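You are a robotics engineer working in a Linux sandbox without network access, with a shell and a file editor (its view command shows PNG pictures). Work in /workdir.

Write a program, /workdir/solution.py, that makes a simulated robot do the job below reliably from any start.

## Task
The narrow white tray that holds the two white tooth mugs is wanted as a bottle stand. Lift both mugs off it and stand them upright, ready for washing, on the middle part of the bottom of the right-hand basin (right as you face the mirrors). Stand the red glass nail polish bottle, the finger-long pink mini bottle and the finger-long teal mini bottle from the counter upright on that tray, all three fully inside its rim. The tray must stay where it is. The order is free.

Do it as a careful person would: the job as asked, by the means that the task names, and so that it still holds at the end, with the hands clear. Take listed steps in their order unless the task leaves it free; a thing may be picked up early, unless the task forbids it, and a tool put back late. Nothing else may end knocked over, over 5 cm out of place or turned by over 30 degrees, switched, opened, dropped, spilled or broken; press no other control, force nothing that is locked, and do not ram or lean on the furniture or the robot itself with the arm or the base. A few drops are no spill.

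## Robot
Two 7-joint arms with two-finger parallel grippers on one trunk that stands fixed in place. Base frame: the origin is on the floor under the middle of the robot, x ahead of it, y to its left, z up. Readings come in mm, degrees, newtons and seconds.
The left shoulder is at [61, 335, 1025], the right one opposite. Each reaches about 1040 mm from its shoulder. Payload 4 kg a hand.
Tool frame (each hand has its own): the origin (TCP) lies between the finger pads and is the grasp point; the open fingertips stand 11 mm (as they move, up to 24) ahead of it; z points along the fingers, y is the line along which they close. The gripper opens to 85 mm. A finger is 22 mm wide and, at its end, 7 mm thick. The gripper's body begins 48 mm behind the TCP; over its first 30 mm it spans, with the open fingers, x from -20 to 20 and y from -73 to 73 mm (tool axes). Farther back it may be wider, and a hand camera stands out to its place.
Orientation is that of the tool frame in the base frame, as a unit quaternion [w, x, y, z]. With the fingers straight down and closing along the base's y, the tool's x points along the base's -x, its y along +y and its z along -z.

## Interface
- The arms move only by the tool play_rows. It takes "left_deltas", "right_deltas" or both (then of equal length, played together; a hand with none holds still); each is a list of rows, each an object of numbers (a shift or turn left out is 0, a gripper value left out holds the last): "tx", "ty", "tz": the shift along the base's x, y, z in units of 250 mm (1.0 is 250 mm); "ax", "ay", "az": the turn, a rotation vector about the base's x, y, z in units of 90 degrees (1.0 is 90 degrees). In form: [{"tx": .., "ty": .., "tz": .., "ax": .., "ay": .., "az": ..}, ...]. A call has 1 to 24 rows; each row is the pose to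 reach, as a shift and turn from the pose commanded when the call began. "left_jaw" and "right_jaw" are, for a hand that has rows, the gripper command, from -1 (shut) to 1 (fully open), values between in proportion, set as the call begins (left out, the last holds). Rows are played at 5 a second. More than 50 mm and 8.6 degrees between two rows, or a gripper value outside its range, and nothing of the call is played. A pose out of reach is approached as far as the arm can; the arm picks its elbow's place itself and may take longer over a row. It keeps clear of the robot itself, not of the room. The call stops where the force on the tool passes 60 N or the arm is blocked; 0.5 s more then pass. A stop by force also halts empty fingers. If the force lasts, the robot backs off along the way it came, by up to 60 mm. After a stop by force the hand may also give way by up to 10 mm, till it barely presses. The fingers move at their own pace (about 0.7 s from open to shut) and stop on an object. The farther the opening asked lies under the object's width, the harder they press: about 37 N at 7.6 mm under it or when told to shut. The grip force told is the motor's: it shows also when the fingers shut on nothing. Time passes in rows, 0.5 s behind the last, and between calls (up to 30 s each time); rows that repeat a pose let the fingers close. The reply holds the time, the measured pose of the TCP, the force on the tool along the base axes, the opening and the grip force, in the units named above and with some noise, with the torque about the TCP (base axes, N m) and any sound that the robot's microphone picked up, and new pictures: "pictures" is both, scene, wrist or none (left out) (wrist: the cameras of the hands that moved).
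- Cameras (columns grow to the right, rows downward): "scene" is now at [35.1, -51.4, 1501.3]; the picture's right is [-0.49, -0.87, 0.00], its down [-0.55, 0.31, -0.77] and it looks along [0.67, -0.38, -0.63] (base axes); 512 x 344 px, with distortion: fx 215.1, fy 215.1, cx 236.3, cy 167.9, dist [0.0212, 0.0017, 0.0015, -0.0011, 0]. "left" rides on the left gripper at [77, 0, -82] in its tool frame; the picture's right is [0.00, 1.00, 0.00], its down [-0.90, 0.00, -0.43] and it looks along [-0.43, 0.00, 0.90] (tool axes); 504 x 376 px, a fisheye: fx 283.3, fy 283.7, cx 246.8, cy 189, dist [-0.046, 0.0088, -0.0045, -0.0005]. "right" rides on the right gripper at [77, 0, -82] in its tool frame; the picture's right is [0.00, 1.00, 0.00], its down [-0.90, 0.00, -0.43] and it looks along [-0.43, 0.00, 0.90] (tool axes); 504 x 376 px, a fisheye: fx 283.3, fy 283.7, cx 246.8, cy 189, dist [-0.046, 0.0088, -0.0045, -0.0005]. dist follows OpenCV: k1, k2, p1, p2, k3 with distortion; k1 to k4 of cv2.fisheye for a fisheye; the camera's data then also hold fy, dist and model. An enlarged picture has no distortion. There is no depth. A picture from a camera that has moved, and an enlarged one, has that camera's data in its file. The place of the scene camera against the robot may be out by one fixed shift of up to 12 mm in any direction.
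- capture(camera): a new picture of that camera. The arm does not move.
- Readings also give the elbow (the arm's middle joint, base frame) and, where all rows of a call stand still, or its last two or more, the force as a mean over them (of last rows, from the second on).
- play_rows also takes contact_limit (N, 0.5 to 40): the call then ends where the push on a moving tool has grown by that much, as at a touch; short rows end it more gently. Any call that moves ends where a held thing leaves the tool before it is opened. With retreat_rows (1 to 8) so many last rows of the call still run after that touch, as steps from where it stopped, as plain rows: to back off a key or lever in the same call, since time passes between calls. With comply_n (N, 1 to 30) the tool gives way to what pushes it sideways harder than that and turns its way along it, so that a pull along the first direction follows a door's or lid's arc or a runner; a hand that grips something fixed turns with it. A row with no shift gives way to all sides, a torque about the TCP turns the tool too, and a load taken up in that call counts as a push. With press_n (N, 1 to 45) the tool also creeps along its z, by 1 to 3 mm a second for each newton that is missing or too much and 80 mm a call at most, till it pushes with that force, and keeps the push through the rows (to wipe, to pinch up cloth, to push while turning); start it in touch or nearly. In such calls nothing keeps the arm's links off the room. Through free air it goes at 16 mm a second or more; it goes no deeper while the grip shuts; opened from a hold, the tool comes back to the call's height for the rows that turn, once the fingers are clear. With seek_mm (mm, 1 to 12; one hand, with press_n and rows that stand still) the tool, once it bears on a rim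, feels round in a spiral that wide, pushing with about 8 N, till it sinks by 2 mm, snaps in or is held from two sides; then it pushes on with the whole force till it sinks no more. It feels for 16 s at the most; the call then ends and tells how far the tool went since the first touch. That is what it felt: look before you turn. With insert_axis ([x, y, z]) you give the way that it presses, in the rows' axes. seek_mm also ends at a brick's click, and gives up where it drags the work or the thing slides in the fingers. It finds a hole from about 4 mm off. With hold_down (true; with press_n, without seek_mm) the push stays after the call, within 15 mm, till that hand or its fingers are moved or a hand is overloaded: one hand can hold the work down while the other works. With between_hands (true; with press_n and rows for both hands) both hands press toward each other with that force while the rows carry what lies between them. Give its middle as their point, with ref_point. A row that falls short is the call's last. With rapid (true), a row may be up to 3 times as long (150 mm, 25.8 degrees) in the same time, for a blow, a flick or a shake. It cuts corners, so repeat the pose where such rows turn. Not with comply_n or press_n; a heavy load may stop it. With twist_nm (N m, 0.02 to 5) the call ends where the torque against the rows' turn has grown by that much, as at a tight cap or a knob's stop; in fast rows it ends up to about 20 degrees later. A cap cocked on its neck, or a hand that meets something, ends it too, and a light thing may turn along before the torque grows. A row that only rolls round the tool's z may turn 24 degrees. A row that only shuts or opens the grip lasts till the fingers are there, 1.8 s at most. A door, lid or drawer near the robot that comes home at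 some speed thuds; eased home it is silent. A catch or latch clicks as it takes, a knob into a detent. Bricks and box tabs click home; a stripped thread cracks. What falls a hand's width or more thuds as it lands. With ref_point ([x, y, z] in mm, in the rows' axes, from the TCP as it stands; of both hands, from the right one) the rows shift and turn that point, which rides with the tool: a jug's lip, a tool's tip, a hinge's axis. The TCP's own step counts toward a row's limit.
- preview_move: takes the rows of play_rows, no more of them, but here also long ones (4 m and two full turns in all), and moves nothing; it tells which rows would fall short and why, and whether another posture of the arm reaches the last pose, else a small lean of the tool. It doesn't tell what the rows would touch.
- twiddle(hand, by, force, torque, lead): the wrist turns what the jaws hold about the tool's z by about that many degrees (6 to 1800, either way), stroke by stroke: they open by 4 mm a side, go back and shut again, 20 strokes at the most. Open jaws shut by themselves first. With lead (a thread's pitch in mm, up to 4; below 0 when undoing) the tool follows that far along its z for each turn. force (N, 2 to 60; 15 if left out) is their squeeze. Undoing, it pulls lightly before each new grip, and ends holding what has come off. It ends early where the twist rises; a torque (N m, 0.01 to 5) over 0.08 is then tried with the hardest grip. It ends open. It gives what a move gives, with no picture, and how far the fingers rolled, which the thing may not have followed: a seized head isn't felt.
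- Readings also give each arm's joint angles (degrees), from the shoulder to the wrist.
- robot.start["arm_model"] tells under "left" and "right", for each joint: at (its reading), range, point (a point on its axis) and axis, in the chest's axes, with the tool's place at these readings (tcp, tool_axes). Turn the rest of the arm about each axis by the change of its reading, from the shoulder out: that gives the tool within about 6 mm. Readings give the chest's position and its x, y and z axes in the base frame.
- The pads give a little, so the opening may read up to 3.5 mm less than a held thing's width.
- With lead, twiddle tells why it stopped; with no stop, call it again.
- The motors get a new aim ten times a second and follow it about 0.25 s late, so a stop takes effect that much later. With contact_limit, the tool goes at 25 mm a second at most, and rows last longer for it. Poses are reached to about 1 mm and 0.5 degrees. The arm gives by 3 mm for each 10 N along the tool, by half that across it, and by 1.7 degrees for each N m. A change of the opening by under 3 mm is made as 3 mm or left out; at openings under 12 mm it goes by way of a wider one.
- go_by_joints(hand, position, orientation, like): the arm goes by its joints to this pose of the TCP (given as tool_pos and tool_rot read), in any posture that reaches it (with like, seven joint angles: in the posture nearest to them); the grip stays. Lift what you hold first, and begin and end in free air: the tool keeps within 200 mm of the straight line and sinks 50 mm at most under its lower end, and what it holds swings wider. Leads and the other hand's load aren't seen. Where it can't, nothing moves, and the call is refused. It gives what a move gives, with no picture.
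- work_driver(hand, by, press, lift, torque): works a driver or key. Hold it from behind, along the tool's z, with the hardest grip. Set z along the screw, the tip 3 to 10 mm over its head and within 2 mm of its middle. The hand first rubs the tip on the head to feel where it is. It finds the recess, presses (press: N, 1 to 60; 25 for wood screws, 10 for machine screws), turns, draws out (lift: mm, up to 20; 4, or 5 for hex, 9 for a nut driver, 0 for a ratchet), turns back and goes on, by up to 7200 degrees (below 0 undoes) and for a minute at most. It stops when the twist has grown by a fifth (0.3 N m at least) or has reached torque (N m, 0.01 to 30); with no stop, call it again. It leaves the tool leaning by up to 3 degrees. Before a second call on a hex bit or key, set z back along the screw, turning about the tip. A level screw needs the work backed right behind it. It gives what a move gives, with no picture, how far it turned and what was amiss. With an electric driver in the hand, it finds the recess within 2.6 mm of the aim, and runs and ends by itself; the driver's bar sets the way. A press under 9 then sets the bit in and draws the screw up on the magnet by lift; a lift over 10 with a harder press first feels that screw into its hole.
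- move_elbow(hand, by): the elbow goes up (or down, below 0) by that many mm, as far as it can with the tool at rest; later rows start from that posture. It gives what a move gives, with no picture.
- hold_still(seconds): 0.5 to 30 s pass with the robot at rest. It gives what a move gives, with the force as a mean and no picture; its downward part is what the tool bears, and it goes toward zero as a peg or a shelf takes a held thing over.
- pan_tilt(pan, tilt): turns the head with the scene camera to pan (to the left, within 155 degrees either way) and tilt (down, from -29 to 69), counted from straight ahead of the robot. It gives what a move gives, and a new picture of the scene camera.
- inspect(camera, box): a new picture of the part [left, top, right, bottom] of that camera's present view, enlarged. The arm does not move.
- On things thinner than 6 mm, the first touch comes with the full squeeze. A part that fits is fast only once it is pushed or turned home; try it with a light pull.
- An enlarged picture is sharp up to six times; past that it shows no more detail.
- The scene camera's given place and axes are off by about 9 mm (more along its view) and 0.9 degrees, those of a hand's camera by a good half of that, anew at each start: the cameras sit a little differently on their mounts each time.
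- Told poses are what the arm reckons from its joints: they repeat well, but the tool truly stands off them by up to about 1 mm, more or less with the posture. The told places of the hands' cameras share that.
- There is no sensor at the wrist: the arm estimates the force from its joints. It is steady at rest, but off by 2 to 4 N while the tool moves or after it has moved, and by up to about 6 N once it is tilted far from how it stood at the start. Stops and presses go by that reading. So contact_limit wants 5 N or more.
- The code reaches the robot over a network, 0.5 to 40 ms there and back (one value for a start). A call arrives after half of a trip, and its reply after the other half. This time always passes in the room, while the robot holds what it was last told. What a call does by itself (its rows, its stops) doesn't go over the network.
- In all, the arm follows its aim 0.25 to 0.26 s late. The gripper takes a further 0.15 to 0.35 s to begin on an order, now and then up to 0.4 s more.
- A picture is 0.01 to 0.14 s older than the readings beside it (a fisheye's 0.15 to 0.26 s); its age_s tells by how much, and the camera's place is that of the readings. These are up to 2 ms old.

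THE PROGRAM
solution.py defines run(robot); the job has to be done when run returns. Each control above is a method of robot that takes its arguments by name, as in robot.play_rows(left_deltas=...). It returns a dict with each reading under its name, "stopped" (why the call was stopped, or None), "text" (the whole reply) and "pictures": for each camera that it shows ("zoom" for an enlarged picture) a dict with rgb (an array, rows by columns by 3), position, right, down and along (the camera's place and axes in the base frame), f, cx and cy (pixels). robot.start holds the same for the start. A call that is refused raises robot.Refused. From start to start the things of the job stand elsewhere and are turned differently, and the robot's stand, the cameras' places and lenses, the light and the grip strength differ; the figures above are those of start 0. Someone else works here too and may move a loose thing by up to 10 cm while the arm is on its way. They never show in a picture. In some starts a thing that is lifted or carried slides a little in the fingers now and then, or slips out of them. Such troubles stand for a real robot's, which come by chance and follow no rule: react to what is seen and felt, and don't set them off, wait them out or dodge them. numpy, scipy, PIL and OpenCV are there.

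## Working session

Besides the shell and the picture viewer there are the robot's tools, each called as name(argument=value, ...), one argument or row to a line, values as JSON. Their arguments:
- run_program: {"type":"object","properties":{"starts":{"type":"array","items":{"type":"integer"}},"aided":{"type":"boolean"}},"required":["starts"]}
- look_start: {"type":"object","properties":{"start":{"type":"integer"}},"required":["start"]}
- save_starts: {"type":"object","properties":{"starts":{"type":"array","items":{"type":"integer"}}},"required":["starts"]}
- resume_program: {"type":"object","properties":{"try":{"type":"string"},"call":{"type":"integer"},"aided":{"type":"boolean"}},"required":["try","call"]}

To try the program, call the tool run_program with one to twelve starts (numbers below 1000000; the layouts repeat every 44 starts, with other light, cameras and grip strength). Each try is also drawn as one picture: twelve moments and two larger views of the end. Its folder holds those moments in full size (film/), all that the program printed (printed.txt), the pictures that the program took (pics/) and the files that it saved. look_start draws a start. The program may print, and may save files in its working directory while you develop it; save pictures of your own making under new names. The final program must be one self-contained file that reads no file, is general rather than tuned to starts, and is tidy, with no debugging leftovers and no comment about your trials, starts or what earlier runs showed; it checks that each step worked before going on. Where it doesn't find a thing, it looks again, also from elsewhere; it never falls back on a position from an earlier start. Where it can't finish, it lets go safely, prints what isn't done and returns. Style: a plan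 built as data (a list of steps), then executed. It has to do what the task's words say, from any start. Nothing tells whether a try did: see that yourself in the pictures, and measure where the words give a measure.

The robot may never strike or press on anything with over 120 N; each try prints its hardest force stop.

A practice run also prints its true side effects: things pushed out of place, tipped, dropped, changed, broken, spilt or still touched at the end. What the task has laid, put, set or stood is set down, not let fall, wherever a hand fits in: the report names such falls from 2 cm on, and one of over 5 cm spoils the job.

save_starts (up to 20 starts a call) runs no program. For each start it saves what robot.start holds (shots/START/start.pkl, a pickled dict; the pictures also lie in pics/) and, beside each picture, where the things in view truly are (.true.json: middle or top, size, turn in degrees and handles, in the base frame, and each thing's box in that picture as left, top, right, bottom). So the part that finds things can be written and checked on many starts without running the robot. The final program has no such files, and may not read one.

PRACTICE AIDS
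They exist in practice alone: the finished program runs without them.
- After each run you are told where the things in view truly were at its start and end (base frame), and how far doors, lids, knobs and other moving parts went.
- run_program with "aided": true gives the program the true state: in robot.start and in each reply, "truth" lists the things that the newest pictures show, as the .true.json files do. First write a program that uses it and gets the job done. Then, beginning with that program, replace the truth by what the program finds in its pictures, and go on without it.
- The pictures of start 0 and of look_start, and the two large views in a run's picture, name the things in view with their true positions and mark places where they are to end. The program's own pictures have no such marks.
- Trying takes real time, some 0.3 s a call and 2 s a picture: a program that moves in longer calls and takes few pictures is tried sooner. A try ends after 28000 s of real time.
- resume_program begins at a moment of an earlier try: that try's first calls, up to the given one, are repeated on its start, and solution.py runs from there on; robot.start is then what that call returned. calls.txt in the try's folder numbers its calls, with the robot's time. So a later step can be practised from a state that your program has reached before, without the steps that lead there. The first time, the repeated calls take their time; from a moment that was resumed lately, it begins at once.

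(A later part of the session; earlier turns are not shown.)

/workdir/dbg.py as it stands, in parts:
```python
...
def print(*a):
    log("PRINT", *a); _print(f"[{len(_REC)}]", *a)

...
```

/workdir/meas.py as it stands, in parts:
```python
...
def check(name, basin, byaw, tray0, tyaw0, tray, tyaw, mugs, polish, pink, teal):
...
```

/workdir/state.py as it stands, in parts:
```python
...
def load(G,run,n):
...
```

```bash
cd /workdir && cmp solution.py final_v2.py && echo same && cat meas.py | head -60 && python3 - <<'E'
from meas import check
D=[(2314,(612,-65),180,(844,125),180,(844,125),180,[(641,-175,864),(586,-112,864)],(855,127,964),(835,170,975),(836,79,975)),(2315,(612,-215),180,(815,-41),123,(815,-41),123,[(645,-323,864),(630,-112,864)],(815,-31,964),(857,-24,975),(783,-75,975)),(2318,(662,-165),180,(865,52),-153,(865,52),-153,[(635,-210,864),(690,-272,864)],(892,15,964),(876,52,975),(836,89,975)),(2319,(612,-215),180,(832,-15),-177,(832,-15),-177,[(642,-326,864),(588,-260,864)],(829,-57,964),(819,31,975),(839,-15,975)),(2323,(662,-165),180,(834,-56),3,(834,-56),3,[(690,-276,864),(634,-213,864)],(823,-14,964),(825,-103,975),(842,-55,975)),(2327,(612,-165),180,(806,1),-1,(806,1),-1,[(596,-212,864),(651,-274,864)],(811,41,964),(813,-46,975),(790,-1,975)),(2330,(612,-165),180,(817,5),-147,(817,5),-147,[(638,-273,864),(584,-210,864)],(803,47,964),(850,-29,975),(807,0,975)),(2331,(612,-115),180,(808,80),-82,(808,80),-82,[(581,-159,864),(636,-222,864)],(812,75,964),(849,96,975),(759,83,975)),(2370,(612,-165),180,(822,-50),-87,(822,-50),-87,[(587,-210,864),(643,-274,864)],(871,-55,964),(823,-39,975),(779,-62,975)),(2402,(612,-65),180,(844,125),180,(844,125),180,[(643,-173,864),(588,-109,864)],(854,126,964),(834,171,975),(836,80,975)),(2433,(351,-514),135,(684,-512),135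,(685,-512),135,[(304,-619,864),(314,-529,864)],(691,-514,964),(714,-473,975),(661,-551,975)),(2457,(612,-265),180,(844,-157),-178,(844,-157),-178,[(647,-376,864),(590,-314,864)],(838,-113,964),(835,-204,975),(853,-159,975))]
for d in D: 
    r=check(*d)
    if r is not None: print(r)
E
```

```text
same
import numpy as np
def rot(a):
    a=np.radians(a); return np.array([[np.cos(a),-np.sin(a)],[np.sin(a),np.cos(a)]])
def check(name, basin, byaw, tray0, tyaw0, tray, tyaw, mugs, polish, pink, teal):
    out=[]
    for p,r,z in ((polish,18,964),(pink,15.3,975),(teal,15.3,975)):
        l=np.abs((np.array(p[:2],float)-tray)@rot(tyaw))   # x short, y long
        q=l-[36-27,72-27]
        d=np.linalg.norm(np.maximum(q,0))+min(q.max(),0)-27
        out.append((round(float(-d-r),1), p[2]-z))
    m=[tuple(int(round(x)) for x in (np.array(p[:2],float)-basin)@rot(byaw+180))+(p[2]-864,) for p in mugs]
    print(name,'bottle (margin,dz)',out,'mugs (u,v,dz)',m,'tray moved',round(float(np.linalg.norm(np.subtract(tray,tray0))),1),(tyaw-tyaw0+180)%360-180)
2314 bottle (margin,dz) [(7.0, 0), (11.7, 0), (10.7, 0)] mugs (u,v,dz) [(29, -110, 0), (-26, -47, 0)] tray moved 0.0 0
2315 bottle (margin,dz) [(9.6, 0), (12.1, 0), (9.6, 0)] mugs (u,v,dz) [(33, -108, 0), (18, 103, 0)] tray moved 0.0 0
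2318 bottle (margin,dz) [(8.8, 0), (10.9, 0), (10.6, 0)] mugs (u,v,dz) [(-27, -45, 0), (28, -107, 0)] tray moved 0.0 0
2319 bottle (margin,dz) [(12.2, 0), (9.4, 0), (13.7, 0)] mugs (u,v,dz) [(30, -111, 0), (-24, -45, 0)] tray moved 0.0 0
2323 bottle (margin,dz) [(9.2, 0), (8.8, 0), (12.7, 0)] mugs (u,v,dz) [(28, -111, 0), (-28, -48, 0)] tray moved 0.0 0
2327 bottle (margin,dz) [(13.7, 0), (9.8, 0), (4.7, 0)] mugs (u,v,dz) [(-16, -47, 0), (39, -109, 0)] tray moved 0.0 0
2330 bottle (margin,dz) [(6.9, 0), (10.2, 0), (9.6, 0)] mugs (u,v,dz) [(26, -108, 0), (-28, -45, 0)] tray moved 0.0 0
2331 bottle (margin,dz) [(12.5, 0), (10.6, 0), (8.5, 0)] mugs (u,v,dz) [(-31, -44, 0), (24, -107, 0)] tray moved 0.0 0
2370 bottle (margin,dz) [(5.3, 0), (9.8, 0), (11.0, 0)] mugs (u,v,dz) [(-25, -45, 0), (31, -109, 0)] tray moved 0.0 0
2402 bottle (margin,dz) [(8.0, 0), (10.3, 0), (11.7, 0)] mugs (u,v,dz) [(31, -108, 0), (-24, -44, 0)] tray moved 0.0 0
2433 bottle (margin,dz) [(12.3, 0), (8.6, 0), (10.1, 0)] mugs (u,v,dz) [(41, -107, 0), (-16, -37, 0)] tray moved 1.0 0
2457 bottle (margin,dz) [(9.8, 0), (9.4, 0), (11.8, 0)] mugs (u,v,dz) [(35, -111, 0), (-22, -49, 0)] tray moved 0.0 0
```

```bash
cd /workdir && ls && ls -d */ | head -50; ls tries 2>/dev/null | tail -30; wc solution.py; grep -nE "open\(|pickle|np\.load|np\.save|imwrite|truth|DEBUG|debug" solution.py
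```

```text
a.txt
audit.py
b.txt
ba.py
basins.py
bf.py
bt.py
build.sh
bv.py
bz.py
c14.npy
c2.npy
c208.py
calshow.py
cam.py
contacts.py
dbg.py
dev.py
e1.py
e2.py
e3.py
e4.py
ed.py
fallen.py
far.py
far2.py
final_v1.py
final_v2.py
fing.py
he.py
heldtest.py
hl.py
holds.py
ht.py
htest.py
htshow.py
hv.py
hview2.py
kin0.py
kin_check.py
lay.py
lay2.py
lay3.py
lay4.py
lay_a.txt
lay_a0.txt
lay_b.txt
lay_b0.txt
lg.py
lib0.py
m042.py
m043.py
m049.py
meas.py
mont.py
pics
raw.py
regress.py
regress2.py
regress3.py
regshow.py
replay.py
rn2.py
rnone.py
roomshow.py
rstress.py
runs
sf.py
shots
showf.py
solution.py
src
src_old1
src_old10
src_old2
src_old3
src_old4
src_old5
src_old6
src_old7
src_old8
src_old9
st.py
start0
state.py
summ.py
swings.py
t.txt
t1.py
t2.py
t3.py
t37.py
t4.py
t5.py
t50.py
t50b.py
t59.py
t6.py
t7.py
t70.py
t8.py
t9.py
tab.py
tb.py
toppled.py
truecam.py
truth.py
tw.py
unused.py
v
van.py
van2.py
van3.py
pics/
runs/
shots/
src/
src_old1/
src_old10/
src_old2/
src_old3/
src_old4/
src_old5/
src_old6/
src_old7/
src_old8/
src_old9/
start0/
v/
  2360  13700 116766 solution.py
995:        return self.in_the_open(stops + (self.wrist_turns(start.angles, goal.angles) if self.load is None else []))
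1007:    def in_the_open(self, stops):
1901:def share_in_the_open(eye, shape, pose):
1932:                   in_sight=min(share_seen, share_in_the_open(eye, shape, pose)))
2006:    def in_the_open(self, hand, stops):
2007:        return Router(hand.linkage, self.scene, hand_balls(FULL_OPENING), []).in_the_open(stops)
2014:        return self.in_the_open(hand, stops_at(linkage, poses, ELBOW_SWINGS[::2]))
2035:            if stops := self.in_the_open(hand, sight.stops(hand.linkage)):
```

```bash
cd /workdir && ls runs | tail -30; ls runs/*050* | head -30; cat shots/0/*scene*.true.json 2>/dev/null | head -c 3000; ls shots | head; ls shots/0 shots/0/pics 2>/dev/null
```

```text
043_start2150
044_start2150
045_start2150
046_start2150
047_start2150
048_start2150
049_start2202
049_start2203
049_start2206
049_start2207
049_start2210
049_start2211
049_start2214
049_start2215
049_start2218
049_start2219
049_start2222
049_start2223
050_start2314
050_start2315
050_start2318
050_start2319
050_start2323
050_start2327
050_start2330
050_start2331
050_start2370
050_start2402
050_start2433
050_start2457
runs/050_start2314:
calls.txt
film
film.png
pics
printed.txt
solution.py

runs/050_start2315:
calls.txt
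film
film.png
pics
printed.txt
solution.py

runs/050_start2318:
calls.txt
film
film.png
pics
printed.txt
solution.py

runs/050_start2319:
calls.txt
film
film.png
pics
printed.txt
0
1
10
1000
1001
1002
1003
1004
1005
1006
shots/0:
pics
start.pkl

shots/0/pics:
000_left.json
000_left.png
000_left.true.json
000_right.json
000_right.png
000_right.true.json
000_scene.json
000_scene.png
000_scene.true.json
```

View /workdir/runs/050_start2327/film.png

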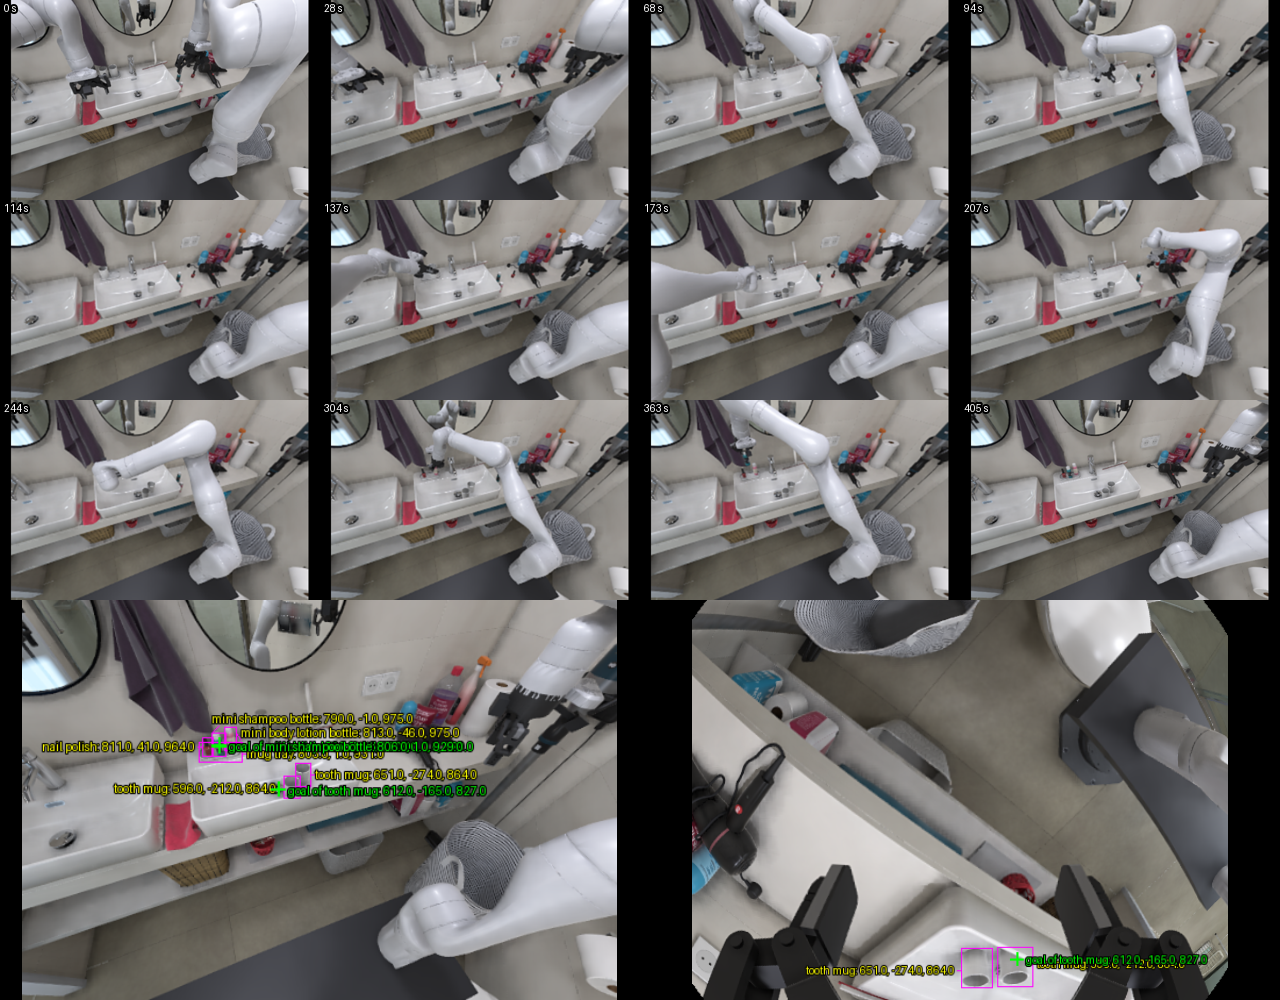

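```bash
cd /workdir && for d in runs/049* runs/050*; do echo "== $d"; cat $d/printed.txt | head -8; cmp $d/solution.py solution.py; done; python3 -c "
import json
d=json.load(open('shots/0/pics/000_scene.true.json'))
print(json.dumps(d)[:4000])"
```

```text
== runs/049_start2202
the right hand fell short: it was held back by 3 mm
Everything is in place.
== runs/049_start2203
Everything is in place.
== runs/049_start2206
Everything is in place.
== runs/049_start2207
Everything is in place.
== runs/049_start2210
Everything is in place.
== runs/049_start2211
Everything is in place.
== runs/049_start2214
Everything is in place.
== runs/049_start2215
Everything is in place.
== runs/049_start2218
Everything is in place.
== runs/049_start2219
Everything is in place.
== runs/049_start2222
Everything is in place.
== runs/049_start2223
Everything is in place.
== runs/050_start2314
Everything is in place.
== runs/050_start2315
Everything is in place.
== runs/050_start2318
Everything is in place.
== runs/050_start2319
Everything is in place.
== runs/050_start2323
Everything is in place.
== runs/050_start2327
Everything is in place.
== runs/050_start2330
Everything is in place.
== runs/050_start2331
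Everything is in place.
== runs/050_start2370
Everything is in place.
== runs/050_start2402
Everything is in place.
== runs/050_start2433
Everything is in place.
== runs/050_start2457
Everything is in place.
{"time_s": 0.0, "things": [{"name": "tooth mug", "centre": [835.0, -82.0, 967.0], "size": [60.0, 57.0, 75.0], "yaw": 118.0, "tilt": 0, "foot_top_z": [929.0, 1004.0], "box": [138, 150, 157, 173]}, {"name": "far basin", "top": [662.0, -165.0, 827.0], "size": [150.0, 300.0], "yaw": -180.0}, {"name": "tooth mug", "centre": [894.0, -51.0, 967.0], "size": [60.0, 57.0, 75.0], "yaw": 118.0, "tilt": 0, "foot_top_z": [929.0, 1004.0], "box": [127, 146, 143, 167]}, {"name": "nail polish", "centre": [799.0, -535.0, 848.0], "size": [28.0, 28.0, 70.0], "yaw": 161.0, "tilt": 0, "foot_top_z": [813.0, 883.0], "box": [242, 151, 248, 164]}, {"name": "mug tray", "centre": [865.0, -66.0, 931.0], "size": [78.0, 150.0, 12.0], "yaw": 118.0, "tilt": 0, "foot_top_z": [925.0, 937.0], "box": [128, 161, 162, 176]}, {"name": "mini body lotion bottle", "centre": [679.0, -569.0, 859.0], "size": [30.0, 30.0, 92.0], "yaw": 87.0, "tilt": 0, "foot_top_z": [813.0, 905.0], "box": [260, 157, 267, 175]}, {"name": "mini shampoo bottle", "centre": [590.0, -561.0, 859.0], "size": [30.0, 30.0, 92.0], "yaw": -130.0, "tilt": 0, "foot_top_z": [813.0, 905.0], "box": [270, 167, 278, 186]}]}
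```

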